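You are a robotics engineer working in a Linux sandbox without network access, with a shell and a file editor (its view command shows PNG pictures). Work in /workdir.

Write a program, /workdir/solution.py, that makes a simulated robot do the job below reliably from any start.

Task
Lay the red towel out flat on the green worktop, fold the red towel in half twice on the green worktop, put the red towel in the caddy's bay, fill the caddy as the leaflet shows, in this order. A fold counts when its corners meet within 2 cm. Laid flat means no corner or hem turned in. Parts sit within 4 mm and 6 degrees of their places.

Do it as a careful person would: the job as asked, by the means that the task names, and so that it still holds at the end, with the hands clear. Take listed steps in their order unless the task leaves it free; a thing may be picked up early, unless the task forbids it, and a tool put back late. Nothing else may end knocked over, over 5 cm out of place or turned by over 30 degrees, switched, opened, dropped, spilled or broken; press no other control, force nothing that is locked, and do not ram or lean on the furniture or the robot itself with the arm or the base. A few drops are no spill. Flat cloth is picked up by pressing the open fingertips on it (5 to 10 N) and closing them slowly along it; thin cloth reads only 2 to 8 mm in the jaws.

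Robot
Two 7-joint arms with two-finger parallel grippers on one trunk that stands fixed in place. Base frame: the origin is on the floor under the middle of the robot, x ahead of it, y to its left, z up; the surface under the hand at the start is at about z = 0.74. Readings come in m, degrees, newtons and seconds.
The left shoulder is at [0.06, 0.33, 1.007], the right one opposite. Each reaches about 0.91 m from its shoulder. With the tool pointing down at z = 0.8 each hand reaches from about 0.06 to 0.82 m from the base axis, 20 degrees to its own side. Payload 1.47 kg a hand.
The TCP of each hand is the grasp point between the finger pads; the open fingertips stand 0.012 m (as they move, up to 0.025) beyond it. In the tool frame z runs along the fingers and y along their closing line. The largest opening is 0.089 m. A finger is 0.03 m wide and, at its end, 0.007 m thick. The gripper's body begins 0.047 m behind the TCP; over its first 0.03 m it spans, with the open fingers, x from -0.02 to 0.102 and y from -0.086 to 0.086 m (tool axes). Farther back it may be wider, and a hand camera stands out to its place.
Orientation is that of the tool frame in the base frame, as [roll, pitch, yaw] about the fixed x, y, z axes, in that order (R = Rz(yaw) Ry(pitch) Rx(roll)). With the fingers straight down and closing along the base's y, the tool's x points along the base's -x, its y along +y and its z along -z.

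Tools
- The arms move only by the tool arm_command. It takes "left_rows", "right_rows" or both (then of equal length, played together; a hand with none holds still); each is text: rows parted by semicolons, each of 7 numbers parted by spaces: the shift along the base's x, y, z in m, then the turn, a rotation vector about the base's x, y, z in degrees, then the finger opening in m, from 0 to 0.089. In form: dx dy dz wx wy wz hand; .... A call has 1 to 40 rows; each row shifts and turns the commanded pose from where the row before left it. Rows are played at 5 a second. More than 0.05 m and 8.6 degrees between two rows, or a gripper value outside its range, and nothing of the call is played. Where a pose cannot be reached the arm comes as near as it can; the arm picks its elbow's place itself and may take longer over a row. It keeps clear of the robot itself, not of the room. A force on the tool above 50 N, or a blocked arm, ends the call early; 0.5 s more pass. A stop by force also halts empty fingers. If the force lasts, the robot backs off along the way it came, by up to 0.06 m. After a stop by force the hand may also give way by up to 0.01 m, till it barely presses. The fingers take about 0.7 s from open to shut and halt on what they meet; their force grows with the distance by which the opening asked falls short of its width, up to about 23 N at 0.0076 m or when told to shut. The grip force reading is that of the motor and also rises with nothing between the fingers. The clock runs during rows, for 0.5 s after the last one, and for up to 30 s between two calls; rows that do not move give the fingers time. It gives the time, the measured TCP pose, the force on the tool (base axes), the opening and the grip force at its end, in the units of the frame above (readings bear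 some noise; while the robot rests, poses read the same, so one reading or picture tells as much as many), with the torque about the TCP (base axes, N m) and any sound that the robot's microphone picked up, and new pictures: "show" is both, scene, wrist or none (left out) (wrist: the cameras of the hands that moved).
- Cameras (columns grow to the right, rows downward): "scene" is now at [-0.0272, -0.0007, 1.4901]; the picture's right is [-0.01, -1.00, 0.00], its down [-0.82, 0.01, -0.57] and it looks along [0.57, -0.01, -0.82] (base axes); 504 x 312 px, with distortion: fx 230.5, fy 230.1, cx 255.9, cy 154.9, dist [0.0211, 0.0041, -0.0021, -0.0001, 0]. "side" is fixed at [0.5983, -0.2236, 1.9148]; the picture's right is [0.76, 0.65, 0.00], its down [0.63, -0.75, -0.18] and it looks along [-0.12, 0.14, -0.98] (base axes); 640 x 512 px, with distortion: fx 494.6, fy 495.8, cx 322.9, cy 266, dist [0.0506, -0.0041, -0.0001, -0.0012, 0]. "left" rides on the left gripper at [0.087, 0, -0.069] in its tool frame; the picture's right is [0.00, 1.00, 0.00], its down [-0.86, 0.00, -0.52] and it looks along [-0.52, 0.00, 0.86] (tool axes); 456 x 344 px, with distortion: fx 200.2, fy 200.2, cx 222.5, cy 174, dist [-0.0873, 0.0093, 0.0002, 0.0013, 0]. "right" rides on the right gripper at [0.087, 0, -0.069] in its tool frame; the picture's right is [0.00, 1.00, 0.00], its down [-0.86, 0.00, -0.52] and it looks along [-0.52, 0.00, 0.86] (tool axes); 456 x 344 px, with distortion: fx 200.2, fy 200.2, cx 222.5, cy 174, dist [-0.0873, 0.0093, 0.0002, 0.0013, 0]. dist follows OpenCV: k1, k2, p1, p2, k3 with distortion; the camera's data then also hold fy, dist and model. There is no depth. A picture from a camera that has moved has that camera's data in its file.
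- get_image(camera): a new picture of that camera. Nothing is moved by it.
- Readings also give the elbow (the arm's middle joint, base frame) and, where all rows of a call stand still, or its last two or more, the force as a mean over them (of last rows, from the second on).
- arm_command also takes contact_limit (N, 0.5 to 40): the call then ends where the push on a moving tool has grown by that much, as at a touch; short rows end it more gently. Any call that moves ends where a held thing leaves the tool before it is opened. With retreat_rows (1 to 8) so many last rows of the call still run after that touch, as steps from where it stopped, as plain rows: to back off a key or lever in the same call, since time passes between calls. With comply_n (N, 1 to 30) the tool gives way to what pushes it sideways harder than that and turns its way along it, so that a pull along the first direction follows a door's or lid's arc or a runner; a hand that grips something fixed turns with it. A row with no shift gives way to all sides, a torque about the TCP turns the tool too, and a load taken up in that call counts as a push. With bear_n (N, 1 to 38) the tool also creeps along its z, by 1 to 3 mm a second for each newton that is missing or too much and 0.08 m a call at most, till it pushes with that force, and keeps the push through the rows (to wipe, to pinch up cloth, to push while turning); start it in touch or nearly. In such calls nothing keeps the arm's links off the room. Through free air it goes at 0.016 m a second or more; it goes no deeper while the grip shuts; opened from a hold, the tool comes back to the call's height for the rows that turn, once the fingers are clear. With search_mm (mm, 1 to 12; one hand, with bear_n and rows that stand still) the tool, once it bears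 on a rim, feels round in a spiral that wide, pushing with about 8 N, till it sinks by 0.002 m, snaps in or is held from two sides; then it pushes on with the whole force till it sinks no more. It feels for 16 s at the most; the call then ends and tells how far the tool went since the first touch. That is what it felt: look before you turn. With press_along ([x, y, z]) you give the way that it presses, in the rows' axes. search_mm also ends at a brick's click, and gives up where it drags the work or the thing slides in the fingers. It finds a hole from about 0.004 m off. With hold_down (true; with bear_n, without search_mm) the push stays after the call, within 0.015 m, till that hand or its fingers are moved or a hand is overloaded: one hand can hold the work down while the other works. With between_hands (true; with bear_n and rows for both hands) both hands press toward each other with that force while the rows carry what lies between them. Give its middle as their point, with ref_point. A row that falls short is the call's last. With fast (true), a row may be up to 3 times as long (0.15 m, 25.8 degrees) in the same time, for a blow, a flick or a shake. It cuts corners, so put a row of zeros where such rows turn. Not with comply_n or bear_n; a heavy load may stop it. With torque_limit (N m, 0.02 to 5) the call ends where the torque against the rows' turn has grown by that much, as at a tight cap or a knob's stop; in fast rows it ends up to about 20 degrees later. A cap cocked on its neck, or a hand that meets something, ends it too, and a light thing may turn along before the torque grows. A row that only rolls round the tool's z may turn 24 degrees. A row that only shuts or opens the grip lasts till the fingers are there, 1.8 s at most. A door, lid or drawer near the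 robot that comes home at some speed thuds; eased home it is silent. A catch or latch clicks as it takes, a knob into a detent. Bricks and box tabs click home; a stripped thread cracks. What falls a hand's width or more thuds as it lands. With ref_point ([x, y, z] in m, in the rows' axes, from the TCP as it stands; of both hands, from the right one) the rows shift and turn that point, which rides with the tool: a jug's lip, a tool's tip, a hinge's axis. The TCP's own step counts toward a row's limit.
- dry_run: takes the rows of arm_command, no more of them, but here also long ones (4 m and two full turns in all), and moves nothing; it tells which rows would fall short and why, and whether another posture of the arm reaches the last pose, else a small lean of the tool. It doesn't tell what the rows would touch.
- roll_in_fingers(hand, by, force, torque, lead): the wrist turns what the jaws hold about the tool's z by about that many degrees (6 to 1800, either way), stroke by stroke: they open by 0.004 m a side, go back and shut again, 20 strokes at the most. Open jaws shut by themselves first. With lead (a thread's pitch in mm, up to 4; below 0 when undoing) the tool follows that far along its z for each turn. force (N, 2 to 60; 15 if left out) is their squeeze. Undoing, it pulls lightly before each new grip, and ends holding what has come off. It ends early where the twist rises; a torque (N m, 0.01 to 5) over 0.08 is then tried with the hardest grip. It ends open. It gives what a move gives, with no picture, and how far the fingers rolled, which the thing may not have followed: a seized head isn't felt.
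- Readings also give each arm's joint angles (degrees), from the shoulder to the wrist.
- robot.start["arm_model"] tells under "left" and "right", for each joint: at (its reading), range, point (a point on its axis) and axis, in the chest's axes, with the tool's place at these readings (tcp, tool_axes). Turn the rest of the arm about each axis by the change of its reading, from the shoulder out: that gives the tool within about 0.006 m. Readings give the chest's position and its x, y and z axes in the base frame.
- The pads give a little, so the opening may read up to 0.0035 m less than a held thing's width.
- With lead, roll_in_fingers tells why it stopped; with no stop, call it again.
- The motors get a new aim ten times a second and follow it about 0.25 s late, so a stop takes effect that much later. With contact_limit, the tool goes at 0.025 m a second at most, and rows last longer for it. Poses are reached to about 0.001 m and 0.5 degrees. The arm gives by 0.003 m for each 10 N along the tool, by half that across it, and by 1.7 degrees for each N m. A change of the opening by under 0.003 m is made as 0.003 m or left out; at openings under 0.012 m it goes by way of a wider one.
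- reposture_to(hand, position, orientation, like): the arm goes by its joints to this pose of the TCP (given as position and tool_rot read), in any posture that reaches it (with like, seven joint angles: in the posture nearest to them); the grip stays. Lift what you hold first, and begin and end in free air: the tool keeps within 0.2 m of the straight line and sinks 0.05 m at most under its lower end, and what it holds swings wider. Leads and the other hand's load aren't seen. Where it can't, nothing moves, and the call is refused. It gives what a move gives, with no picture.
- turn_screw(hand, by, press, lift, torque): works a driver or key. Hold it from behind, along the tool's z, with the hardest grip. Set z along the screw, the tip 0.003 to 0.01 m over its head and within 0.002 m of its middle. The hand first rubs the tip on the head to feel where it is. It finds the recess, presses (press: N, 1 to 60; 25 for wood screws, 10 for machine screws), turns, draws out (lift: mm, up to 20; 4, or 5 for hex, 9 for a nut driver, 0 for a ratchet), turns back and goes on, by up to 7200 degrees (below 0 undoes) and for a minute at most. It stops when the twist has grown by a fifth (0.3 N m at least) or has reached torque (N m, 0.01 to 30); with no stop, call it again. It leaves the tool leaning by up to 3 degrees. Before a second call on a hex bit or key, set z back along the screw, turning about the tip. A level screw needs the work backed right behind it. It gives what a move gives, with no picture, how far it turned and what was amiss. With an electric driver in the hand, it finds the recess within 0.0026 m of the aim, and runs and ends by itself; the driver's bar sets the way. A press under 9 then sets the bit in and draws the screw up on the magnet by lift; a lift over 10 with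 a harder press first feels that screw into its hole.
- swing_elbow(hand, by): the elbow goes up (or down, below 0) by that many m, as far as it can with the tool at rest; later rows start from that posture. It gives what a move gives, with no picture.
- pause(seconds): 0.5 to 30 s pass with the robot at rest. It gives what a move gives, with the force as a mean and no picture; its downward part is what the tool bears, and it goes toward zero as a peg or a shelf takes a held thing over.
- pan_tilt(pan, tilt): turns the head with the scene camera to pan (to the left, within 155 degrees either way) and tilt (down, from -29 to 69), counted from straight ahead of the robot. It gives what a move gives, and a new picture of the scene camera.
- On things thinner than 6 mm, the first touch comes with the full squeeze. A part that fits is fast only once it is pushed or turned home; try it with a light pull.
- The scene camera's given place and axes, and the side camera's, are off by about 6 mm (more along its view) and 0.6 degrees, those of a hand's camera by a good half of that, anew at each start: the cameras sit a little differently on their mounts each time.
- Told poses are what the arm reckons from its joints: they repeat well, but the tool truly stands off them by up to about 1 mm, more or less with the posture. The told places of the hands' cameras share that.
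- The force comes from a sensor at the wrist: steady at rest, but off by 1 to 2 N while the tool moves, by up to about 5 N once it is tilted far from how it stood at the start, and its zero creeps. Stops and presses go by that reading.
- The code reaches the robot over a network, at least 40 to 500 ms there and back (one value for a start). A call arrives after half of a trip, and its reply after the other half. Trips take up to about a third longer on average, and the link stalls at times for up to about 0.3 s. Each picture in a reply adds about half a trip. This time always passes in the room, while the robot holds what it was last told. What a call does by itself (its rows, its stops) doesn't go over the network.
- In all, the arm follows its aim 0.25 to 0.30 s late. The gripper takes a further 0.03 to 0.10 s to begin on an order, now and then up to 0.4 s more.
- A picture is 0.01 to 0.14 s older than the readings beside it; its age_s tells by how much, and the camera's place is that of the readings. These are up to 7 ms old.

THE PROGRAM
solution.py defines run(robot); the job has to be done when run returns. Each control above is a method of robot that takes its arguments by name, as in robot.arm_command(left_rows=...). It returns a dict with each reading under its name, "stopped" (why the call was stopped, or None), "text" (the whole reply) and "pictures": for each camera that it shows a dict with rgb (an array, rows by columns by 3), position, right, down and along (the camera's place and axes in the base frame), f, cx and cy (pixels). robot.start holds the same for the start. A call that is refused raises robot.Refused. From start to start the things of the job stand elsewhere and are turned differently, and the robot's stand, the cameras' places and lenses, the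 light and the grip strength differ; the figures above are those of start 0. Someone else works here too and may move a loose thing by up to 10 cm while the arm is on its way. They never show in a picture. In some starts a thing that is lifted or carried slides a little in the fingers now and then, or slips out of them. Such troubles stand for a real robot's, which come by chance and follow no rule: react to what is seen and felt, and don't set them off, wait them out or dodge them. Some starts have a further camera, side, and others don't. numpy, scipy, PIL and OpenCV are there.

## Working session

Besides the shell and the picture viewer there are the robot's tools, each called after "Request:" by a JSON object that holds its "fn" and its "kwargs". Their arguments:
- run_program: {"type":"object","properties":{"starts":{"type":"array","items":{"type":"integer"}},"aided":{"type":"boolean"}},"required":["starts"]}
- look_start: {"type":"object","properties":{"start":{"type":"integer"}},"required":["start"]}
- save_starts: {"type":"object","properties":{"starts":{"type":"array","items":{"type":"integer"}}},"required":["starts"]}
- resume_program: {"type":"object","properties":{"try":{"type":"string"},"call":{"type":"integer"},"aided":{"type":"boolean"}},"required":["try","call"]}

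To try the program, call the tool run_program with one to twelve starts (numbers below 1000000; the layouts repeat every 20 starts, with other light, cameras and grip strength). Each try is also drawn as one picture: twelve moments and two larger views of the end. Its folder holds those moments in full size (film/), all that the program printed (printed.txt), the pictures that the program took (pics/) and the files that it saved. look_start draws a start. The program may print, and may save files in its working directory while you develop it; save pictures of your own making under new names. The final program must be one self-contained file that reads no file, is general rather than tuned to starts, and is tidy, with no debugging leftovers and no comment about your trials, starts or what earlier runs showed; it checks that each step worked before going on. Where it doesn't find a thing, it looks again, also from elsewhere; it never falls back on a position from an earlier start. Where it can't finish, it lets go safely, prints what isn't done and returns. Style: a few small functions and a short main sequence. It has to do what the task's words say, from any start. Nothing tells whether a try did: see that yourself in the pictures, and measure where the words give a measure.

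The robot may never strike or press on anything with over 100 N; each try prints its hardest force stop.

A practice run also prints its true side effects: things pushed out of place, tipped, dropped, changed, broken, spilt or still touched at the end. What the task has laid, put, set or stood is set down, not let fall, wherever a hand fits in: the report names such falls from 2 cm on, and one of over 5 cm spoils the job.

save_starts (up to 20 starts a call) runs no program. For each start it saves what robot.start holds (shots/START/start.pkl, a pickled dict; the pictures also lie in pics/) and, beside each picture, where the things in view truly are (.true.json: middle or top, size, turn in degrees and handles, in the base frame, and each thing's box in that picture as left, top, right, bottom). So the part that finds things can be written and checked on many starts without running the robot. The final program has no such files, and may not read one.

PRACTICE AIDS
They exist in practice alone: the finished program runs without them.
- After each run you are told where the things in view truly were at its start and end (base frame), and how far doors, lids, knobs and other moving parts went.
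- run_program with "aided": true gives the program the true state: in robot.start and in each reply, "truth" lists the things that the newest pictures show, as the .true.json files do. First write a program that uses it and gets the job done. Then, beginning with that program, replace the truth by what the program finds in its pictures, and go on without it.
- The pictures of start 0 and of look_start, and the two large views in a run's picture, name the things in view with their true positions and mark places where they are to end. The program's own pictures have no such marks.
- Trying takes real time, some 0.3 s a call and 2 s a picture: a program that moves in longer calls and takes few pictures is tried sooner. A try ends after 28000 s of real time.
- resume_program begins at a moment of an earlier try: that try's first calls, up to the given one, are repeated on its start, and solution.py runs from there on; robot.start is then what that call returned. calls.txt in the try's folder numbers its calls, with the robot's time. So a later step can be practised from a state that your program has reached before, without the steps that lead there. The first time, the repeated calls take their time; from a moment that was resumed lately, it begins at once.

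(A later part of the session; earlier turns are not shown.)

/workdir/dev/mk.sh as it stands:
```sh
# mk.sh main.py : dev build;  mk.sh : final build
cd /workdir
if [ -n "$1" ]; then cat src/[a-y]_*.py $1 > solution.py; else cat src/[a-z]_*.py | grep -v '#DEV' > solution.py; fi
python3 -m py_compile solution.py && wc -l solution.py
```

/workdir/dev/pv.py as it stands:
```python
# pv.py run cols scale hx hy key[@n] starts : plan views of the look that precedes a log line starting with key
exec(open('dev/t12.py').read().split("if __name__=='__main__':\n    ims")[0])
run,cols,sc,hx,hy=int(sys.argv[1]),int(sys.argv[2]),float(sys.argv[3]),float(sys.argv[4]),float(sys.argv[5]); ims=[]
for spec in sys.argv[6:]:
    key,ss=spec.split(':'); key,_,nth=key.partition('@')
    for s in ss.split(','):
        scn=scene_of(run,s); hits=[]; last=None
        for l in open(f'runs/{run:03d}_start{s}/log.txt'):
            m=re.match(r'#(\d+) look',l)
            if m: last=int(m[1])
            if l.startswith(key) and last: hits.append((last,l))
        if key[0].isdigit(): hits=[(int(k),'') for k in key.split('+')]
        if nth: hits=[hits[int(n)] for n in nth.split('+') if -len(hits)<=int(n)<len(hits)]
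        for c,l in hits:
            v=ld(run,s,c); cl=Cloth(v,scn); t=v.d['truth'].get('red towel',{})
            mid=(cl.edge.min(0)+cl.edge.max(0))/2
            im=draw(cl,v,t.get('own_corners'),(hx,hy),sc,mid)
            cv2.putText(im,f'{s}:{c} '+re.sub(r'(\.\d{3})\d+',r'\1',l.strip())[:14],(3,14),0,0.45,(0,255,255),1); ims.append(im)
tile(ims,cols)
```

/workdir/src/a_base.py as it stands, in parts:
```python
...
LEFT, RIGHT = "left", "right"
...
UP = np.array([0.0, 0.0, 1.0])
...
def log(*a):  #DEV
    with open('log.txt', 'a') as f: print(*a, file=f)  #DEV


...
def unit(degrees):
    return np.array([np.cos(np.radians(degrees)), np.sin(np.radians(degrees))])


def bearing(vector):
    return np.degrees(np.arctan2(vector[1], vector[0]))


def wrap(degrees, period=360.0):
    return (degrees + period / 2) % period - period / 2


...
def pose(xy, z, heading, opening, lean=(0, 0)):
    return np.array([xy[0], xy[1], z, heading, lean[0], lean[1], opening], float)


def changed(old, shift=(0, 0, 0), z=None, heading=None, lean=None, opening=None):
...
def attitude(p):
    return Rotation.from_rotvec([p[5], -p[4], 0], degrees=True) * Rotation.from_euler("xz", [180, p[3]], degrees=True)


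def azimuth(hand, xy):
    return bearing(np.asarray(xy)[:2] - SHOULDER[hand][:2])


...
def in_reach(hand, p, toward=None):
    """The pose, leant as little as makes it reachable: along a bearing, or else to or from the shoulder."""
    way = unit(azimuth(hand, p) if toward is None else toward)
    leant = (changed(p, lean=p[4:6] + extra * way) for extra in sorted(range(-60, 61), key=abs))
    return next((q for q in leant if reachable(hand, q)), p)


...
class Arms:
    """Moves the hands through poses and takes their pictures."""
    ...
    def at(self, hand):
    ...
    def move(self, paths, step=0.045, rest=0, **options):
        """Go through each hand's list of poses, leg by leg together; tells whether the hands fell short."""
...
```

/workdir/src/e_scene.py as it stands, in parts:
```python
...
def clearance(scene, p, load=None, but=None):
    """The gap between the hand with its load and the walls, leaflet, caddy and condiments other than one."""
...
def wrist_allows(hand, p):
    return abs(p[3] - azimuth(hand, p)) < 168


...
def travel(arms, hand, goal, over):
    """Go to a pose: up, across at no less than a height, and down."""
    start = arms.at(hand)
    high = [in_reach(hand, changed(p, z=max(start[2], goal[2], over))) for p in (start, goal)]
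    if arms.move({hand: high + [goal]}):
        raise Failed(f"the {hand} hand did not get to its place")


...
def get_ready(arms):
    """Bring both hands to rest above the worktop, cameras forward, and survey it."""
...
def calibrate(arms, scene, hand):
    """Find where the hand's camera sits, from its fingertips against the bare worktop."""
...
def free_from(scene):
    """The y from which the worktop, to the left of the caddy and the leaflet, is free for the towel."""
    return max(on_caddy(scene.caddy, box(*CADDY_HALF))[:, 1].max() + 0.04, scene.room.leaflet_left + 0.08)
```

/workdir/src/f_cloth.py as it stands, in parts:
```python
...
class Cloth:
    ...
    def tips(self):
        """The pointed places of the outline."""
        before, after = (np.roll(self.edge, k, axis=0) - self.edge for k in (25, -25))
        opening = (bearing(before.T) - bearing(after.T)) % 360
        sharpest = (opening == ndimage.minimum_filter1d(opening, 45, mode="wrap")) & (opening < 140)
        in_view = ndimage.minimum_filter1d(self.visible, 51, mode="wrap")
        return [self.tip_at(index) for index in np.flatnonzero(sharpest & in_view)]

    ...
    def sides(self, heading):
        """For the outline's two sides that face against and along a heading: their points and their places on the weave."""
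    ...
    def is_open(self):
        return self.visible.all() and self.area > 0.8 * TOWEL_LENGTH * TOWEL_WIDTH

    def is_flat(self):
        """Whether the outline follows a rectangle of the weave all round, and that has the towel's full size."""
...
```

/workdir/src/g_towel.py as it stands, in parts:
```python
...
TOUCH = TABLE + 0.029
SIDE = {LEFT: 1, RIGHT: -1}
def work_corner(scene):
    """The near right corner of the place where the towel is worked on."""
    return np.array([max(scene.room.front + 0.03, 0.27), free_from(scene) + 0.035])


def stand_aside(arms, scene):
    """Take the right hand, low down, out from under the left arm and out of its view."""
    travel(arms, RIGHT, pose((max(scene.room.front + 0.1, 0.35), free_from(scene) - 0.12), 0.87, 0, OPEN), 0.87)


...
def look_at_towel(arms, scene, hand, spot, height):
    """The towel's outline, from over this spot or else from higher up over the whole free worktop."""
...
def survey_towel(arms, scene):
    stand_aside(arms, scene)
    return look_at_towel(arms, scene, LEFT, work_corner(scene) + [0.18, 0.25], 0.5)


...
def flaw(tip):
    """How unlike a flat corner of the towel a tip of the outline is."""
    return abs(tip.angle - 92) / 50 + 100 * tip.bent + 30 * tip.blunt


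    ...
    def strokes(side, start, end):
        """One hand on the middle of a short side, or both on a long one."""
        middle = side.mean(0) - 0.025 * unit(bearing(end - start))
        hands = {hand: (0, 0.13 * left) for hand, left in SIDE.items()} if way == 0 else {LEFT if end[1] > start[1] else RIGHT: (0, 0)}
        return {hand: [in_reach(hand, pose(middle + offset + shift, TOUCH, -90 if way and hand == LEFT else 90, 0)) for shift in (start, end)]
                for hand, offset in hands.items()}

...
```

View /workdir/view/a.png

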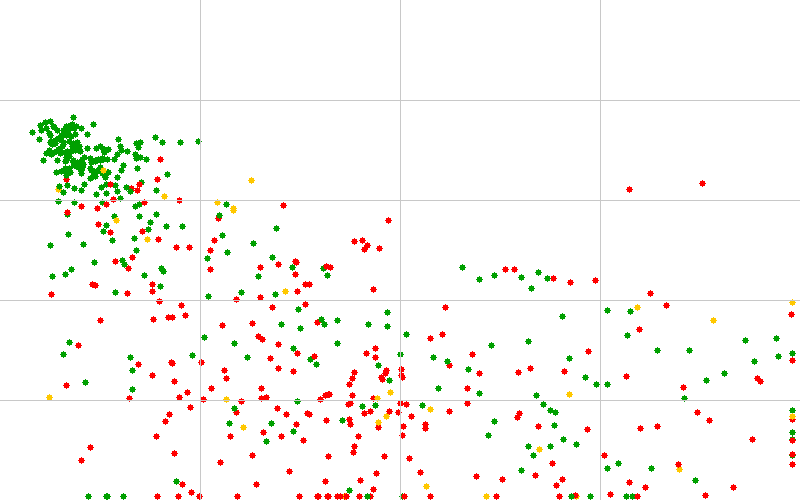

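```bash
cd /workdir && sed -i 's/return abs(tip.angle - 92) \/ 50 + 100 \* tip.bent + 30 \* tip.blunt$/return abs(tip.angle - 92) \/ 50 + 100 * tip.bent + 30 * tip.blunt + 2 * max(tip.askew - 0.38, 0)/' src/g_towel.py && cat > dev/x9.py <<'E'
import re
TRY,START=map(int,re.findall(r'(\d+)_start(\d+)',os.getcwd())[0])
def SNAP(arms): pass
def stroke(arms,scene,hand,points,headings,opening=0):
    best=None
    for off in range(-360,361,90):
        ps=[in_reach(hand,pose(p,TOUCH,h+off,opening)) for p,h in zip(points,headings)]
        ps=[changed(p,-0.02*attitude(p).apply(UP)[:2]) for p in ps]
        if all(wrist_allows(hand,p) for p in ps):
            c=abs(ps[0][3]-arms.at(hand)[3])/300+50*max(0.03-min(clearance(scene,p) for p in ps),0)+max(abs(p[3]-azimuth(hand,p)) for p in ps)/200
            if best is None or c<best[0]: best=c,ps
    return best[1]
def drag2(arms,strokes,step=0.018):
    for hand,ps in strokes.items(): travel(arms,hand,changed(ps[0],z=0.81),0.85)
    arms.move({h:[ps[0]] for h,ps in strokes.items()})
    arms.move({h:[ps[0]]+list(ps) for h,ps in strokes.items()},step,bear_n=5)
    arms.move({h:[changed(arms.at(h),(0,0,0.06))] for h in strokes},0.03)
def look(arms,scene):
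    return look_at_towel(arms,scene,LEFT,work_corner(scene)+[0.18,0.27],0.5)
def run(robot):
    arms=Arms(robot); picky=START>=40
    try:
        scene=get_ready(arms); log(scene); room=scene.room
        calibrate(arms,scene,LEFT); stand_aside(arms,scene)
        near,far=max(room.front+0.07,0.27),min(room.front+0.4,0.71); right=free_from(scene)+0.04; left=min(room.left-0.1,right+0.62)
        goals=[((near,right),55),((far,left),-125),((far,right+0.02),125),((near,left),-55)]
        cloth=look(arms,scene)
        for k in range(8):
            goal,inward=goals[k%4]
            cost=lambda t:flaw(t)+abs(wrap(bearing(cloth.middle-t.xy)-inward))/30
            tip=min(cloth.tips(),key=cost)
            if picky and (flaw(tip)>1.1 or abs(wrap(bearing(cloth.middle-tip.xy)-inward))>55): log('skip',k,tip); continue
            log('draw',k,round(flaw(tip),2),tip)
            end=inward+wrap(bearing(tip.xy-np.array(goal))-inward)/3
            drag2(arms,{LEFT:stroke(arms,scene,LEFT,[tip.xy+0.03*unit(tip.inward),goal],[tip.inward,tip.inward+np.clip(wrap(end-tip.inward),-80,80)])})
            cloth=look(arms,scene)
        log('draw end')
        if cloth.area>0.1:
            m=cloth.middle; sides=cloth.sides(0)[0]; nx=np.percentile(sides[0][:,0],30)
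            st={h:[(nx+0.1,m[1]+s*0.12),(room.front+0.015,m[1]+s*0.12)] for h,s in SIDE.items()}
            drag2(arms,{h:[in_reach(h,pose(p,TOUCH,90*SIDE[h],0)) for p in ps] for h,ps in st.items()})
            travel(arms,RIGHT,in_reach(RIGHT,pose((0.4,right-0.12),0.9,0,0)),0.87)
            cloth=look(arms,scene); log('draw over')
            fx=np.percentile(cloth.sides(0)[0][1][:,0],30)
            st={h:[(fx-0.03,m[1]+s*0.14),(fx+0.12,m[1]+s*0.14)] for h,s in SIDE.items()}
            drag2(arms,{h:[in_reach(h,pose(p,TOUCH,90*SIDE[h],0)) for p in ps] for h,ps in st.items()},0.01)
            cloth=survey_towel(arms,scene); log('draw back'); log(cloth.is_open() and cloth.is_flat())
    except Failed as e: print(e); log('FAILED',e)
E
sh dev/mk.sh dev/x9.py
```

```text
1273 solution.py
```

Request:
{"fn": "run_program", "kwargs": {"starts": [22,27,31,33,37,38,42,47,51,53,57,58], "aided": true}}

```text
start 22: the program ran to its end; ended at 199 s after 76 calls; force stops 0; side effects: none; picture: runs/030_start22/film.png
truly, at the start (base frame, m): red towel middle [0.57, 0.378, 0.758], its own corners [[0.543, 0.437, 0.741], [0.489, 0.319, 0.745], [0.586, 0.237, 0.741], [0.718, 0.403, 0.741]], 32% lying open; green worktop top [0.61, 0.0, 0.74], turned 90.0 degrees; caddy's bay top [0.507, -0.226, 0.746], turned -87.0 degrees; barbecue caddy middle [0.509, -0.26, 0.757], turned -87.0 degrees; ketchup bottle middle [0.487, -0.582, 0.818], turned -137.0 degrees; mustard bottle middle [0.615, -0.574, 0.818], turned 15.0 degrees; salt pot middle [0.402, -0.536, 0.781], turned 69.0 degrees; pepper pot middle [0.527, -0.498, 0.781], turned -164.0 degrees; leaflet middle [0.773, -0.336, 0.873], turned -90.0 degrees
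truly, at the end (base frame, m): red towel middle [0.543, 0.394, 0.741], its own corners [[0.687, 0.613, 0.741], [0.39, 0.607, 0.741], [0.404, 0.17, 0.741], [0.7, 0.189, 0.741]], 100% lying open; green worktop top [0.61, 0.0, 0.74], turned 90.0 degrees; caddy's bay top [0.507, -0.226, 0.746], turned -87.0 degrees; barbecue caddy middle [0.509, -0.26, 0.757], turned -87.0 degrees; ketchup bottle middle [0.487, -0.582, 0.818], turned -137.0 degrees; mustard bottle middle [0.615, -0.574, 0.818], turned 15.0 degrees; salt pot middle [0.402, -0.536, 0.781], turned 69.0 degrees; pepper pot middle [0.527, -0.498, 0.781], turned -164.0 degrees; leaflet middle [0.773, -0.336, 0.873], turned -90.0 degrees

start 27: the program ran to its end; ended at 211 s after 80 calls; force stops 0; side effects: none; picture: runs/030_start27/film.png
truly, at the start (base frame, m): red towel middle [0.484, 0.405, 0.76], its own corners [[0.425, 0.471, 0.741], [0.392, 0.336, 0.752], [0.519, 0.285, 0.741], [0.594, 0.481, 0.741]], 29% lying open; green worktop top [0.46, 0.05, 0.74], turned 90.0 degrees; caddy's bay top [0.34, -0.209, 0.746], turned -91.0 degrees; barbecue caddy middle [0.339, -0.243, 0.757], turned -91.0 degrees; ketchup bottle middle [0.371, -0.457, 0.818], turned 166.0 degrees; mustard bottle middle [0.236, -0.434, 0.818], turned 91.0 degrees; salt pot middle [0.444, -0.472, 0.781], turned 55.0 degrees; pepper pot middle [0.329, -0.525, 0.781], turned 179.0 degrees; leaflet middle [0.608, -0.285, 0.873], turned -89.0 degrees
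truly, at the end (base frame, m): red towel middle [0.426, 0.454, 0.741], its own corners [[0.549, 0.683, 0.741], [0.254, 0.653, 0.741], [0.306, 0.223, 0.741], [0.598, 0.26, 0.741]], 100% lying open; green worktop top [0.46, 0.05, 0.74], turned 90.0 degrees; caddy's bay top [0.34, -0.209, 0.746], turned -91.0 degrees; barbecue caddy middle [0.339, -0.243, 0.757], turned -91.0 degrees; ketchup bottle middle [0.371, -0.457, 0.818], turned 166.0 degrees; mustard bottle middle [0.236, -0.434, 0.818], turned 91.0 degrees; salt pot middle [0.444, -0.472, 0.781], turned 55.0 degrees; pepper pot middle [0.329, -0.525, 0.781], turned 179.0 degrees; leaflet middle [0.608, -0.285, 0.873], turned -89.0 degrees

start 31: the program ran to its end; ended at 221 s after 76 calls; force stops 0; side effects: none; picture: runs/030_start31/film.png
truly, at the start (base frame, m): red towel middle [0.485, 0.474, 0.756], its own corners [[0.452, 0.539, 0.741], [0.383, 0.419, 0.745], [0.487, 0.331, 0.741], [0.667, 0.466, 0.741]], 36% lying open; green worktop top [0.51, 0.0, 0.74], turned 90.0 degrees; caddy's bay top [0.401, -0.184, 0.746], turned -95.0 degrees; barbecue caddy middle [0.398, -0.218, 0.757], turned -95.0 degrees; ketchup bottle middle [0.387, -0.423, 0.818], turned -17.0 degrees; mustard bottle middle [0.404, -0.585, 0.818], turned -141.0 degrees; salt pot middle [0.503, -0.452, 0.781], turned -97.0 degrees; pepper pot middle [0.494, -0.591, 0.781], turned -114.0 degrees
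truly, at the end (base frame, m): red towel middle [0.442, 0.404, 0.741], its own corners [[0.572, 0.631, 0.741], [0.277, 0.608, 0.741], [0.315, 0.173, 0.741], [0.609, 0.205, 0.741]], 100% lying open; green worktop top [0.51, 0.0, 0.74], turned 90.0 degrees; caddy's bay top [0.401, -0.184, 0.746], turned -95.0 degrees; barbecue caddy middle [0.398, -0.218, 0.757], turned -95.0 degrees; ketchup bottle middle [0.387, -0.423, 0.818], turned -17.0 degrees; mustard bottle middle [0.404, -0.585, 0.818], turned -141.0 degrees; salt pot middle [0.503, -0.452, 0.781], turned -97.0 degrees; pepper pot middle [0.494, -0.591, 0.781], turned -114.0 degrees; leaflet middle [0.684, -0.34, 0.873], turned -90.0 degrees

start 33: the program ran to its end; ended at 199 s after 77 calls; force stops 0; side effects: none; picture: runs/030_start33/film.png
truly, at the start (base frame, m): red towel middle [0.636, 0.329, 0.757], its own corners [[0.572, 0.376, 0.741], [0.568, 0.236, 0.741], [0.712, 0.213, 0.741], [0.807, 0.415, 0.741]], 35% lying open; green worktop top [0.66, -0.05, 0.74], turned 90.0 degrees; caddy's bay top [0.568, -0.23, 0.746], turned -97.0 degrees; barbecue caddy middle [0.564, -0.263, 0.757], turned -97.0 degrees; ketchup bottle middle [0.502, -0.673, 0.818], turned -18.0 degrees; mustard bottle middle [0.445, -0.602, 0.818], turned -175.0 degrees; salt pot middle [0.657, -0.513, 0.781], turned -95.0 degrees; pepper pot middle [0.431, -0.471, 0.781], turned -17.0 degrees
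truly, at the end (base frame, m): red towel middle [0.581, 0.346, 0.741], its own corners [[0.428, 0.133, 0.741], [0.725, 0.128, 0.741], [0.737, 0.555, 0.741], [0.44, 0.57, 0.741]], 99% lying open; green worktop top [0.66, -0.05, 0.74], turned 90.0 degrees; caddy's bay top [0.568, -0.23, 0.746], turned -97.0 degrees; barbecue caddy middle [0.564, -0.263, 0.757], turned -97.0 degrees; ketchup bottle middle [0.502, -0.673, 0.818], turned -18.0 degrees; mustard bottle middle [0.445, -0.602, 0.818], turned -175.0 degrees; salt pot middle [0.657, -0.513, 0.781], turned -95.0 degrees; pepper pot middle [0.431, -0.471, 0.781], turned -17.0 degrees; leaflet middle [0.834, -0.39, 0.873], turned -90.0 degrees

start 37: the program ran to its end; ended at 196 s after 76 calls; force stops 0; side effects: none; picture: runs/030_start37/film.png
truly, at the start (base frame, m): red towel middle [0.529, 0.376, 0.759], its own corners [[0.499, 0.439, 0.741], [0.441, 0.332, 0.773], [0.554, 0.245, 0.741], [0.669, 0.412, 0.741]], 29% lying open; green worktop top [0.61, -0.05, 0.74], turned 90.0 degrees; caddy's bay top [0.503, -0.246, 0.746], turned -94.0 degrees; barbecue caddy middle [0.5, -0.28, 0.757], turned -94.0 degrees; ketchup bottle middle [0.553, -0.493, 0.818], turned -137.0 degrees; mustard bottle middle [0.378, -0.523, 0.818], turned -136.0 degrees; salt pot middle [0.608, -0.574, 0.781], turned -27.0 degrees; pepper pot middle [0.529, -0.592, 0.781], turned 21.0 degrees; leaflet middle [0.779, -0.423, 0.873], turned -90.0 degrees
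truly, at the end (base frame, m): red towel middle [0.536, 0.35, 0.741], its own corners [[0.68, 0.57, 0.741], [0.383, 0.563, 0.741], [0.396, 0.126, 0.741], [0.691, 0.144, 0.741]], 100% lying open; green worktop top [0.61, -0.05, 0.74], turned 90.0 degrees; caddy's bay top [0.503, -0.246, 0.746], turned -94.0 degrees; barbecue caddy middle [0.5, -0.28, 0.757], turned -94.0 degrees; ketchup bottle middle [0.553, -0.493, 0.818], turned -137.0 degrees; mustard bottle middle [0.378, -0.523, 0.818], turned -136.0 degrees; salt pot middle [0.608, -0.574, 0.781], turned -27.0 degrees; pepper pot middle [0.529, -0.592, 0.781], turned 21.0 degrees; leaflet middle [0.779, -0.423, 0.873], turned -90.0 degrees

start 38: the program ran to its end; ended at 214 s after 78 calls; force stops 0; side effects: none; picture: runs/030_start38/film.png
truly, at the start (base frame, m): red towel middle [0.547, 0.271, 0.758], its own corners [[0.525, 0.339, 0.741], [0.444, 0.228, 0.743], [0.547, 0.119, 0.741], [0.706, 0.265, 0.741]], 32% lying open; green worktop top [0.56, -0.1, 0.74], turned 90.0 degrees; caddy's bay top [0.508, -0.367, 0.746], turned 177.0 degrees; barbecue caddy middle [0.474, -0.365, 0.757], turned 177.0 degrees; ketchup bottle middle [0.533, -0.56, 0.818], turned -79.0 degrees; mustard bottle middle [0.473, -0.696, 0.818], turned 105.0 degrees; salt pot middle [0.468, -0.564, 0.781], turned 99.0 degrees; pepper pot middle [0.36, -0.676, 0.781], turned 166.0 degrees
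truly, at the end (base frame, m): red towel middle [0.482, 0.302, 0.741], its own corners [[0.621, 0.525, 0.742], [0.326, 0.513, 0.741], [0.346, 0.076, 0.741], [0.64, 0.095, 0.741]], 100% lying open; green worktop top [0.56, -0.1, 0.74], turned 90.0 degrees; caddy's bay top [0.508, -0.367, 0.746], turned 177.0 degrees; barbecue caddy middle [0.474, -0.365, 0.757], turned 177.0 degrees; ketchup bottle middle [0.533, -0.56, 0.818], turned -79.0 degrees; mustard bottle middle [0.473, -0.696, 0.818], turned 105.0 degrees; salt pot middle [0.468, -0.564, 0.781], turned 99.0 degrees; pepper pot middle [0.36, -0.676, 0.781], turned 166.0 degrees; leaflet middle [0.734, -0.44, 0.873], turned -90.0 degrees

start 42: the program ran to its end; ended at 182 s after 69 calls; force stops 0; side effects: none; picture: runs/030_start42/film.png
truly, at the start (base frame, m): red towel middle [0.57, 0.378, 0.758], its own corners [[0.543, 0.437, 0.741], [0.489, 0.319, 0.745], [0.586, 0.237, 0.741], [0.718, 0.402, 0.741]], 32% lying open; green worktop top [0.61, 0.0, 0.74], turned 90.0 degrees; caddy's bay top [0.507, -0.226, 0.746], turned -87.0 degrees; barbecue caddy middle [0.509, -0.26, 0.757], turned -87.0 degrees; ketchup bottle middle [0.487, -0.582, 0.818], turned -137.0 degrees; mustard bottle middle [0.615, -0.574, 0.818], turned 15.0 degrees; salt pot middle [0.402, -0.536, 0.781], turned 69.0 degrees; pepper pot middle [0.527, -0.498, 0.781], turned -164.0 degrees
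truly, at the end (base frame, m): red towel middle [0.541, 0.397, 0.741], its own corners [[0.69, 0.612, 0.743], [0.393, 0.613, 0.741], [0.394, 0.176, 0.741], [0.692, 0.187, 0.741]], 100% lying open; green worktop top [0.61, 0.0, 0.74], turned 90.0 degrees; caddy's bay top [0.507, -0.226, 0.746], turned -87.0 degrees; barbecue caddy middle [0.509, -0.26, 0.757], turned -87.0 degrees; ketchup bottle middle [0.487, -0.582, 0.818], turned -137.0 degrees; mustard bottle middle [0.615, -0.574, 0.818], turned 15.0 degrees; salt pot middle [0.402, -0.536, 0.781], turned 69.0 degrees; pepper pot middle [0.527, -0.498, 0.781], turned -164.0 degrees; leaflet middle [0.773, -0.336, 0.873], turned -91.0 degrees

start 47: the program ran to its end; ended at 173 s after 63 calls; force stops 0; side effects: cd towel is still touched; picture: runs/030_start47/film.png
truly, at the start (base frame, m): red towel middle [0.484, 0.405, 0.76], its own corners [[0.425, 0.471, 0.741], [0.392, 0.336, 0.752], [0.519, 0.285, 0.741], [0.594, 0.481, 0.741]], 29% lying open; green worktop top [0.46, 0.05, 0.74], turned 90.0 degrees; caddy's bay top [0.34, -0.209, 0.746], turned -91.0 degrees; barbecue caddy middle [0.339, -0.243, 0.757], turned -91.0 degrees; ketchup bottle middle [0.371, -0.457, 0.818], turned 166.0 degrees; mustard bottle middle [0.236, -0.434, 0.818], turned 91.0 degrees; salt pot middle [0.444, -0.472, 0.781], turned 55.0 degrees; pepper pot middle [0.329, -0.525, 0.781], turned 179.0 degrees; leaflet middle [0.608, -0.285, 0.873], turned -89.0 degrees
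truly, at the end (base frame, m): red towel middle [0.269, 0.444, 0.735], its own corners [[0.384, 0.677, 0.741], [0.171, 0.642, 0.661], [0.163, 0.219, 0.711], [0.432, 0.245, 0.741]], 84% lying open; green worktop top [0.46, 0.05, 0.74], turned 90.0 degrees; caddy's bay top [0.34, -0.209, 0.746], turned -91.0 degrees; barbecue caddy middle [0.339, -0.243, 0.757], turned -91.0 degrees; ketchup bottle middle [0.371, -0.457, 0.818], turned 166.0 degrees; mustard bottle middle [0.236, -0.434, 0.818], turned 91.0 degrees; salt pot middle [0.444, -0.472, 0.781], turned 55.0 degrees; pepper pot middle [0.329, -0.525, 0.781], turned 179.0 degrees
the right hand did not get to its place

start 51: the program ran to its end; ended at 197 s after 69 calls; force stops 0; side effects: none; picture: runs/030_start51/film.png
truly, at the start (base frame, m): red towel middle [0.485, 0.474, 0.756], its own corners [[0.452, 0.539, 0.741], [0.383, 0.419, 0.745], [0.487, 0.331, 0.741], [0.667, 0.466, 0.741]], 36% lying open; green worktop top [0.51, 0.0, 0.74], turned 90.0 degrees; caddy's bay top [0.401, -0.184, 0.746], turned -95.0 degrees; barbecue caddy middle [0.398, -0.218, 0.757], turned -95.0 degrees; ketchup bottle middle [0.387, -0.423, 0.818], turned -17.0 degrees; mustard bottle middle [0.404, -0.585, 0.818], turned -141.0 degrees; salt pot middle [0.503, -0.452, 0.781], turned -97.0 degrees; pepper pot middle [0.494, -0.591, 0.781], turned -114.0 degrees; leaflet middle [0.684, -0.34, 0.873], turned -90.0 degrees
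truly, at the end (base frame, m): red towel middle [0.433, 0.411, 0.741], its own corners [[0.572, 0.633, 0.744], [0.277, 0.62, 0.741], [0.297, 0.185, 0.741], [0.59, 0.205, 0.741]], 100% lying open; green worktop top [0.51, 0.0, 0.74], turned 90.0 degrees; caddy's bay top [0.401, -0.184, 0.746], turned -95.0 degrees; barbecue caddy middle [0.398, -0.218, 0.757], turned -95.0 degrees; ketchup bottle middle [0.387, -0.423, 0.818], turned -17.0 degrees; mustard bottle middle [0.404, -0.585, 0.818], turned -141.0 degrees; salt pot middle [0.503, -0.452, 0.781], turned -97.0 degrees; pepper pot middle [0.494, -0.591, 0.781], turned -114.0 degrees; leaflet middle [0.684, -0.34, 0.873], turned -90.0 degrees

start 53: the program ran to its end; ended at 145 s after 53 calls; force stops 1, the hardest at 50 N; side effects: none; picture: runs/030_start53/film.png
truly, at the start (base frame, m): red towel middle [0.636, 0.329, 0.757], its own corners [[0.572, 0.376, 0.741], [0.568, 0.236, 0.741], [0.712, 0.213, 0.741], [0.807, 0.415, 0.741]], 35% lying open; green worktop top [0.66, -0.05, 0.74], turned 90.0 degrees; caddy's bay top [0.568, -0.23, 0.746], turned -97.0 degrees; barbecue caddy middle [0.564, -0.263, 0.757], turned -97.0 degrees; ketchup bottle middle [0.502, -0.673, 0.818], turned -18.0 degrees; mustard bottle middle [0.445, -0.602, 0.818], turned -175.0 degrees; salt pot middle [0.657, -0.513, 0.781], turned -95.0 degrees; pepper pot middle [0.431, -0.471, 0.781], turned -17.0 degrees; leaflet middle [0.834, -0.39, 0.873], turned -90.0 degrees
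truly, at the end (base frame, m): red towel middle [0.507, 0.345, 0.734], its own corners [[0.374, 0.371, 0.616], [0.375, 0.114, 0.742], [0.758, 0.315, 0.741], [0.624, 0.578, 0.741]], 86% lying open; green worktop top [0.66, -0.05, 0.74], turned 90.0 degrees; caddy's bay top [0.568, -0.23, 0.746], turned -97.0 degrees; barbecue caddy middle [0.564, -0.263, 0.757], turned -97.0 degrees; ketchup bottle middle [0.502, -0.673, 0.818], turned -18.0 degrees; mustard bottle middle [0.445, -0.602, 0.818], turned -175.0 degrees; salt pot middle [0.657, -0.513, 0.781], turned -95.0 degrees; pepper pot middle [0.431, -0.471, 0.781], turned -17.0 degrees; leaflet middle [0.834, -0.39, 0.873], turned -90.0 degrees

start 57: the program ran to its end; ended at 189 s after 69 calls; force stops 0; side effects: none; picture: runs/030_start57/film.png
truly, at the start (base frame, m): red towel middle [0.529, 0.376, 0.759], its own corners [[0.499, 0.439, 0.741], [0.441, 0.332, 0.773], [0.554, 0.245, 0.741], [0.669, 0.412, 0.741]], 29% lying open; green worktop top [0.61, -0.05, 0.74], turned 90.0 degrees; caddy's bay top [0.503, -0.246, 0.746], turned -94.0 degrees; barbecue caddy middle [0.5, -0.28, 0.757], turned -94.0 degrees; ketchup bottle middle [0.553, -0.493, 0.818], turned -137.0 degrees; mustard bottle middle [0.378, -0.523, 0.818], turned -136.0 degrees; salt pot middle [0.608, -0.574, 0.781], turned -27.0 degrees; pepper pot middle [0.529, -0.592, 0.781], turned 21.0 degrees
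truly, at the end (base frame, m): red towel middle [0.536, 0.344, 0.741], its own corners [[0.68, 0.564, 0.741], [0.383, 0.557, 0.741], [0.394, 0.121, 0.741], [0.688, 0.135, 0.741]], 100% lying open; green worktop top [0.61, -0.05, 0.74], turned 90.0 degrees; caddy's bay top [0.503, -0.246, 0.746], turned -94.0 degrees; barbecue caddy middle [0.5, -0.28, 0.757], turned -94.0 degrees; ketchup bottle middle [0.553, -0.493, 0.818], turned -137.0 degrees; mustard bottle middle [0.378, -0.523, 0.818], turned -136.0 degrees; salt pot middle [0.608, -0.574, 0.781], turned -27.0 degrees; pepper pot middle [0.529, -0.592, 0.781], turned 21.0 degrees; leaflet middle [0.779, -0.423, 0.873], turned -90.0 degrees

start 58: the program ran to its end; ended at 189 s after 70 calls; force stops 0; side effects: none; picture: runs/030_start58/film.png
truly, at the start (base frame, m): red towel middle [0.547, 0.271, 0.758], its own corners [[0.525, 0.339, 0.741], [0.443, 0.228, 0.743], [0.547, 0.119, 0.741], [0.706, 0.265, 0.741]], 32% lying open; green worktop top [0.56, -0.1, 0.74], turned 90.0 degrees; caddy's bay top [0.508, -0.367, 0.746], turned 177.0 degrees; barbecue caddy middle [0.474, -0.365, 0.757], turned 177.0 degrees; ketchup bottle middle [0.533, -0.56, 0.818], turned -79.0 degrees; mustard bottle middle [0.473, -0.696, 0.818], turned 105.0 degrees; salt pot middle [0.468, -0.564, 0.781], turned 99.0 degrees; pepper pot middle [0.36, -0.676, 0.781], turned 166.0 degrees; leaflet middle [0.734, -0.44, 0.873], turned -90.0 degrees
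truly, at the end (base frame, m): red towel middle [0.492, 0.3, 0.741], its own corners [[0.63, 0.52, 0.742], [0.336, 0.51, 0.741], [0.353, 0.075, 0.741], [0.647, 0.091, 0.742]], 100% lying open; green worktop top [0.56, -0.1, 0.74], turned 90.0 degrees; caddy's bay top [0.508, -0.367, 0.746], turned 177.0 degrees; barbecue caddy middle [0.474, -0.365, 0.757], turned 177.0 degrees; ketchup bottle middle [0.533, -0.56, 0.818], turned -79.0 degrees; mustard bottle middle [0.473, -0.696, 0.818], turned 105.0 degrees; salt pot middle [0.468, -0.564, 0.781], turned 99.0 degrees; pepper pot middle [0.36, -0.676, 0.781], turned 166.0 degrees; leaflet middle [0.734, -0.44, 0.873], turned -90.0 degrees
```

```bash
cd /workdir; python3 dev/pv.py 30 9 0.33 0.28 0.32 draw@1+2+3+4+5+6+7+8+10:22,27,31,33,37,38; for s in 47 53; do echo == $s; tail -7 runs/030_start$s/log.txt | cut -c1-330; done
```

```text
== 47
#58 t=161.0 (6.3) L [0.354 0.56  0.811] [90  0  0] F[0.1, -0.3, -0.1] w0.0 j[-51  -2  13 148   1  34  52] 
#59 t=165.7 (4.7) R [0.354 0.322 0.812] [-90   0   1] F[-0.2, 0.3, 0.5] w0.0 j[ 57  65  21  45 -20  72 162] 
#60 t=166.9 (1.2) L [0.354 0.562 0.769] [90  0  0] F[0.0, 0.4, 0.3] w0.0 j[-51   6  12 149  -3  25  54] R [0.352 0.321 0.77 ] [-90   0   1] F[-0.5, 0.9, 0.2] w0.0 j[ 56  68  23  46 -23  68 164] 
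#61 t=170.2 (3.3) L [0.209 0.561 0.766] [90  0  0] F[0.4, 0.5, 0.1] w0.0 j[-58 -10   1 169   1  21  31] R [0.241 0.317 0.766] [-93   1   0] F[-0.2, 0.0, 1.2] w0.0 j[ 64  54  16  71 -18  56 176] stopped in row 11 (right hand): the arm was blocked (hand on the other arm); the commanded pose is now the mea
#62 t=171.8 (1.6) L [0.209 0.561 0.786] [89  0  0] F[0.1, 0.3, -0.1] w0.0 j[-54 -15  -4 168  -2  26  34] R [0.241 0.317 0.766] [-93   1   1] F[-0.6, 0.1, 0.3] w0.0 j[ 64  54  16  71 -18  56 176]  right hand out of reach, approached as far as the arm can: row 1 (row 1: the arm would meet the other arm; short by 0.02 m and 0.0
#63 t=173.0 (1.2) R [0.241 0.317 0.766] [-93   1   1] F[-0.4, 0.1, 0.4] w0.0 j[ 64  54  16  71 -18  56 176]  right hand out of reach, approached as far as the arm can: row 1 (row 1: the arm would meet the other arm; short by 0.045 m and 0.
FAILED the right hand did not get to its place
== 53
#49 t=132.7 (1.5) L [0.647 0.48  0.766] [90  1  0] F[-1.7, 0.1, 5.4] w0.0 j[-14  40   0  95   0  44  76] R [0.638 0.201 0.766] [-90  11  10] F[-3.1, 0.1, 5.6] w0.0 j[ 43  81  -2  25   2  59 132]  right hand out of reach, approached as far as the arm can: row 4 (row 4: the arm is stretched; short by 0.007 m and 1.0 degrees)
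#50 t=134.5 (1.8) L [0.646 0.48  0.822] [90  1  0] F[0.2, -0.1, -0.5] w0.0 j[-14  34   0  94   0  51  76] R [0.639 0.199 0.821] [-90  11  10] F[-0.1, 0.0, -0.2] w0.0 j[ 43  75  -2  26   2  64 132] 
#51 t=139.4 (4.9) R [ 0.469 -0.187  0.87 ] [0 0 0] F[-0.1, 0.1, -0.3] w0.0887 j[ 10   1  10 133  -1  46  20] 
#52 t=144.7 (5.3) L [0.478 0.217 1.145] [ 0 20  0] F[0.0, 0.1, -0.9] w0.0885 j[  1 -24  13 117   1  67  14] 
#53 look left [[374, 371, 616], [375, 114, 742], [758, 315, 741], [624, 578, 741]] 0.86
draw back
False
```

View /workdir/view/a.png

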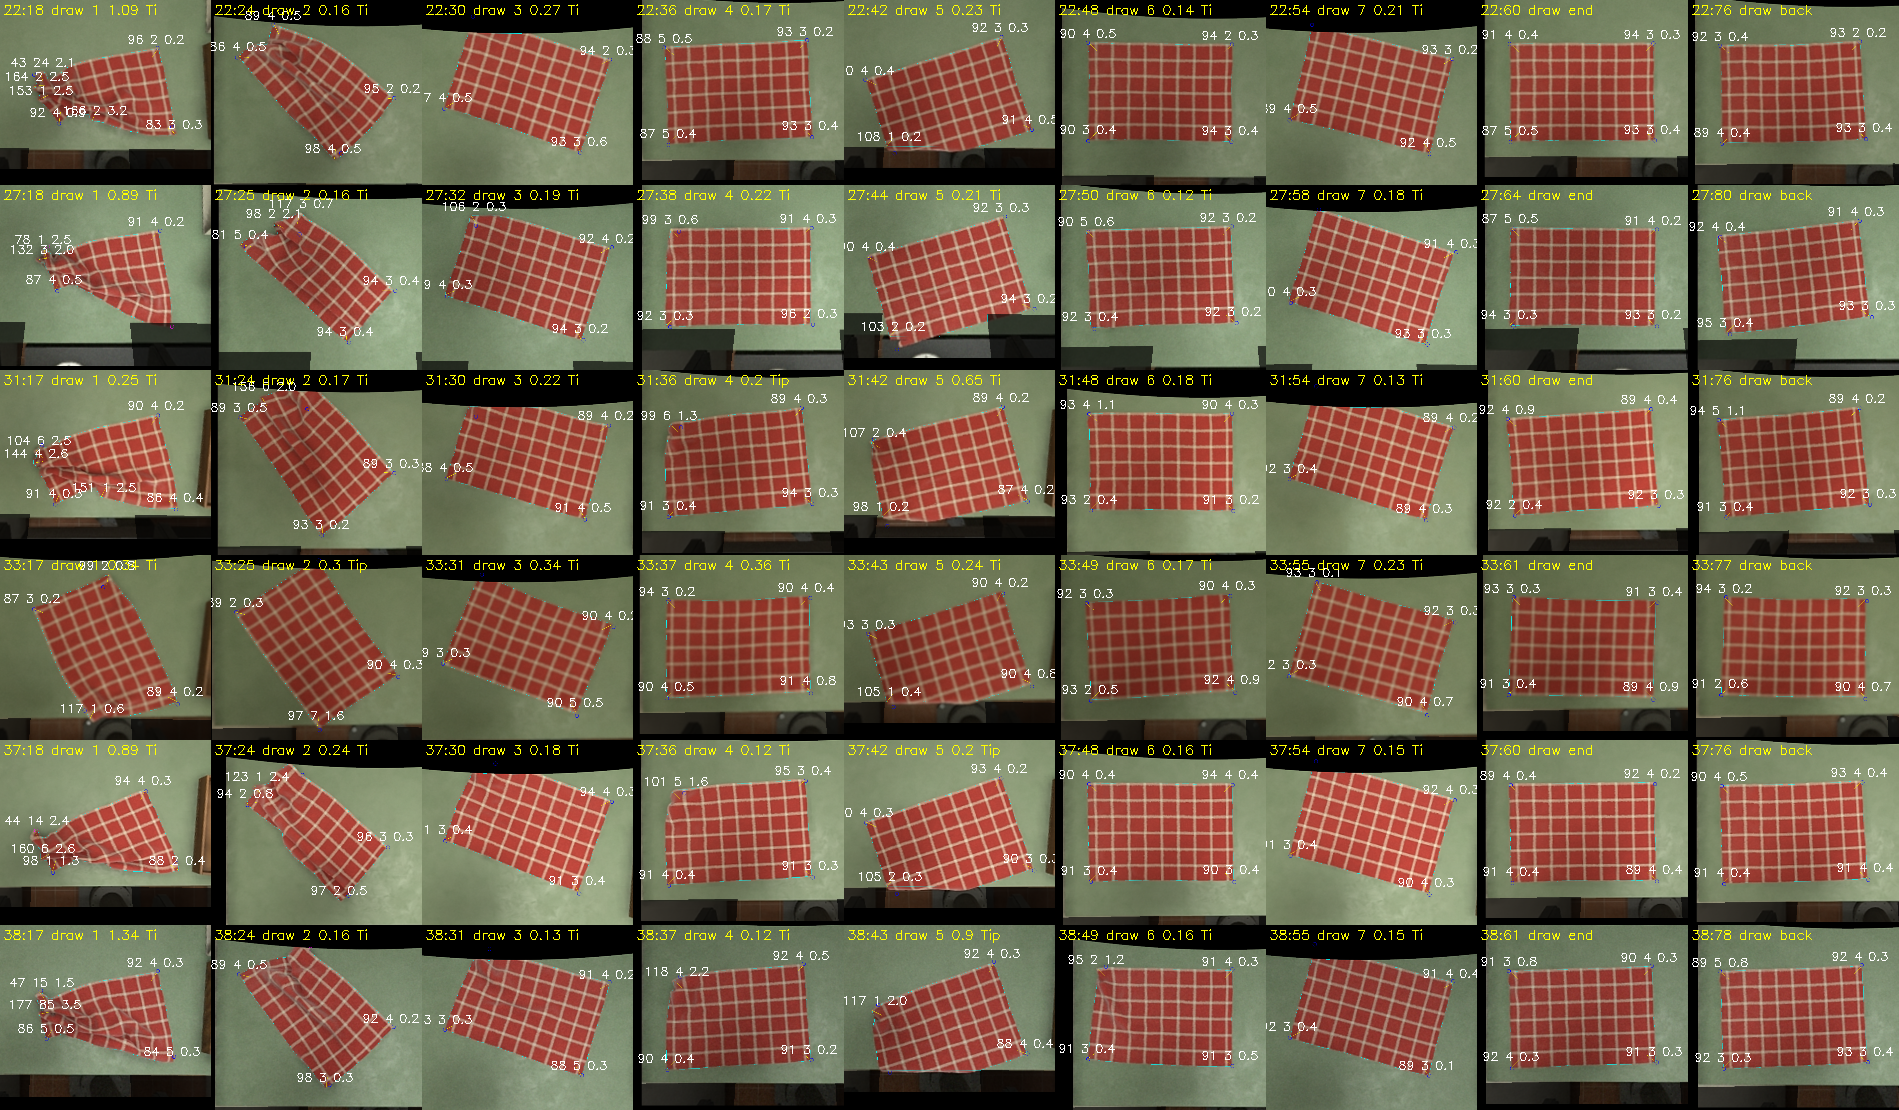

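```bash
cd /workdir && grep -n -i 'stopped' runs/030_start*/log.txt | sed -E 's/ j\[[^]]*\]//g' | cut -c1-300; grep -c skip runs/030_start*/log.txt | tr '\n' ' '; python3 dev/pv.py 30 9 0.33 0.28 0.32 draw@1+2+3+4+5+6+7+8+9:42,47,51,53,57,58 ; for s in 22 27 31 33 37 38 42 47 51 53 57 58; do echo $s $(grep -E '^#[0-9]+ look left' runs/030_start$s/log.txt | awk '{print $NF}' | tail -n +3 | tr '\n' ' ') $(tail -2 runs/030_start$s/log.txt | cut -c1-30| tr '\n' ' '); done
```

```text
runs/030_start27/log.txt:80:#68 t=174.7 (3.0) L [0.215 0.576 0.766] [90  0  0] F[-0.2, -0.2, 0.6] w0.0 R [0.245 0.333 0.767] [-92   1   1] F[-0.4, 0.0, 0.3] w0.0 stopped in row 12 (right hand): the arm was blocked (hand on the other arm); the commanded pose is now the mea
runs/030_start47/log.txt:73:#61 t=170.2 (3.3) L [0.209 0.561 0.766] [90  0  0] F[0.4, 0.5, 0.1] w0.0 R [0.241 0.317 0.766] [-93   1   0] F[-0.2, 0.0, 1.2] w0.0 stopped in row 11 (right hand): the arm was blocked (hand on the other arm); the commanded pose is now the mea
runs/030_start53/log.txt:61:#48 t=131.2 (1.2) L [0.625 0.478 0.767] [90 -1  0] F[-0.1, -0.2, -0.6] w0.0 R [0.626 0.198 0.767] [-90  11  10] F[0.1, 0.0, -0.3] w0.0 stopped in row 1 (right hand): the force on the tool passed its limit at 50 N (the readings are from after the
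runs/030_start22/log.txt:0 runs/030_start27/log.txt:0 runs/030_start31/log.txt:0 runs/030_start33/log.txt:0 runs/030_start37/log.txt:0 runs/030_start38/log.txt:0 runs/030_start42/log.txt:1 runs/030_start47/log.txt:1 runs/030_start51/log.txt:1 runs/030_start53/log.txt:4 runs/030_start57/log.txt:1 runs/030_start58/log.txt:1 22 0.32 0.6 0.75 0.99 1.0 0.96 0.99 1.0 1.0 0.75 1.0 flat 4.2 [0.296 0.438] True
27 0.29 0.57 0.67 0.97 0.99 1.0 0.99 1.0 1.0 0.88 1.0 flat 4.4 [0.297 0.44 ] True
31 0.36 0.68 0.87 0.95 0.96 0.97 0.97 1.0 1.0 0.77 1.0 flat 4.0 [0.297 0.438] True
33 0.35 0.89 0.98 0.98 0.97 0.93 1.0 1.0 1.0 0.73 0.99 flat 4.6 [0.297 0.439] True
37 0.29 0.53 0.64 0.97 0.97 0.95 1.0 1.0 0.99 0.75 1.0 flat 5.2 [0.296 0.439] True
38 0.32 0.6 0.81 0.95 0.96 0.89 0.96 1.0 1.0 0.73 1.0 flat 6.9 [0.296 0.44 ] True
42 0.32 0.59 0.85 0.95 0.82 1.0 1.0 1.0 0.76 1.0 flat 3.7 [0.296 0.439] True
47 0.29 0.57 0.74 0.92 0.96 0.98 1.0 1.0 #63 t=173.0 (1.2) R [0.241 0.3 FAILED the right hand did not
51 0.36 0.67 0.98 0.97 0.82 0.99 1.0 1.0 0.73 1.0 flat 5.0 [0.297 0.437] True
53 0.35 0.89 0.98 0.95 0.99 0.85 0.86 draw back False
57 0.29 0.53 0.86 0.98 0.79 1.0 1.0 1.0 0.72 1.0 flat 3.7 [0.296 0.439] True
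58 0.32 0.65 0.86 0.97 0.82 0.99 1.0 1.0 0.77 1.0 flat 6.5 [0.296 0.439] True
```

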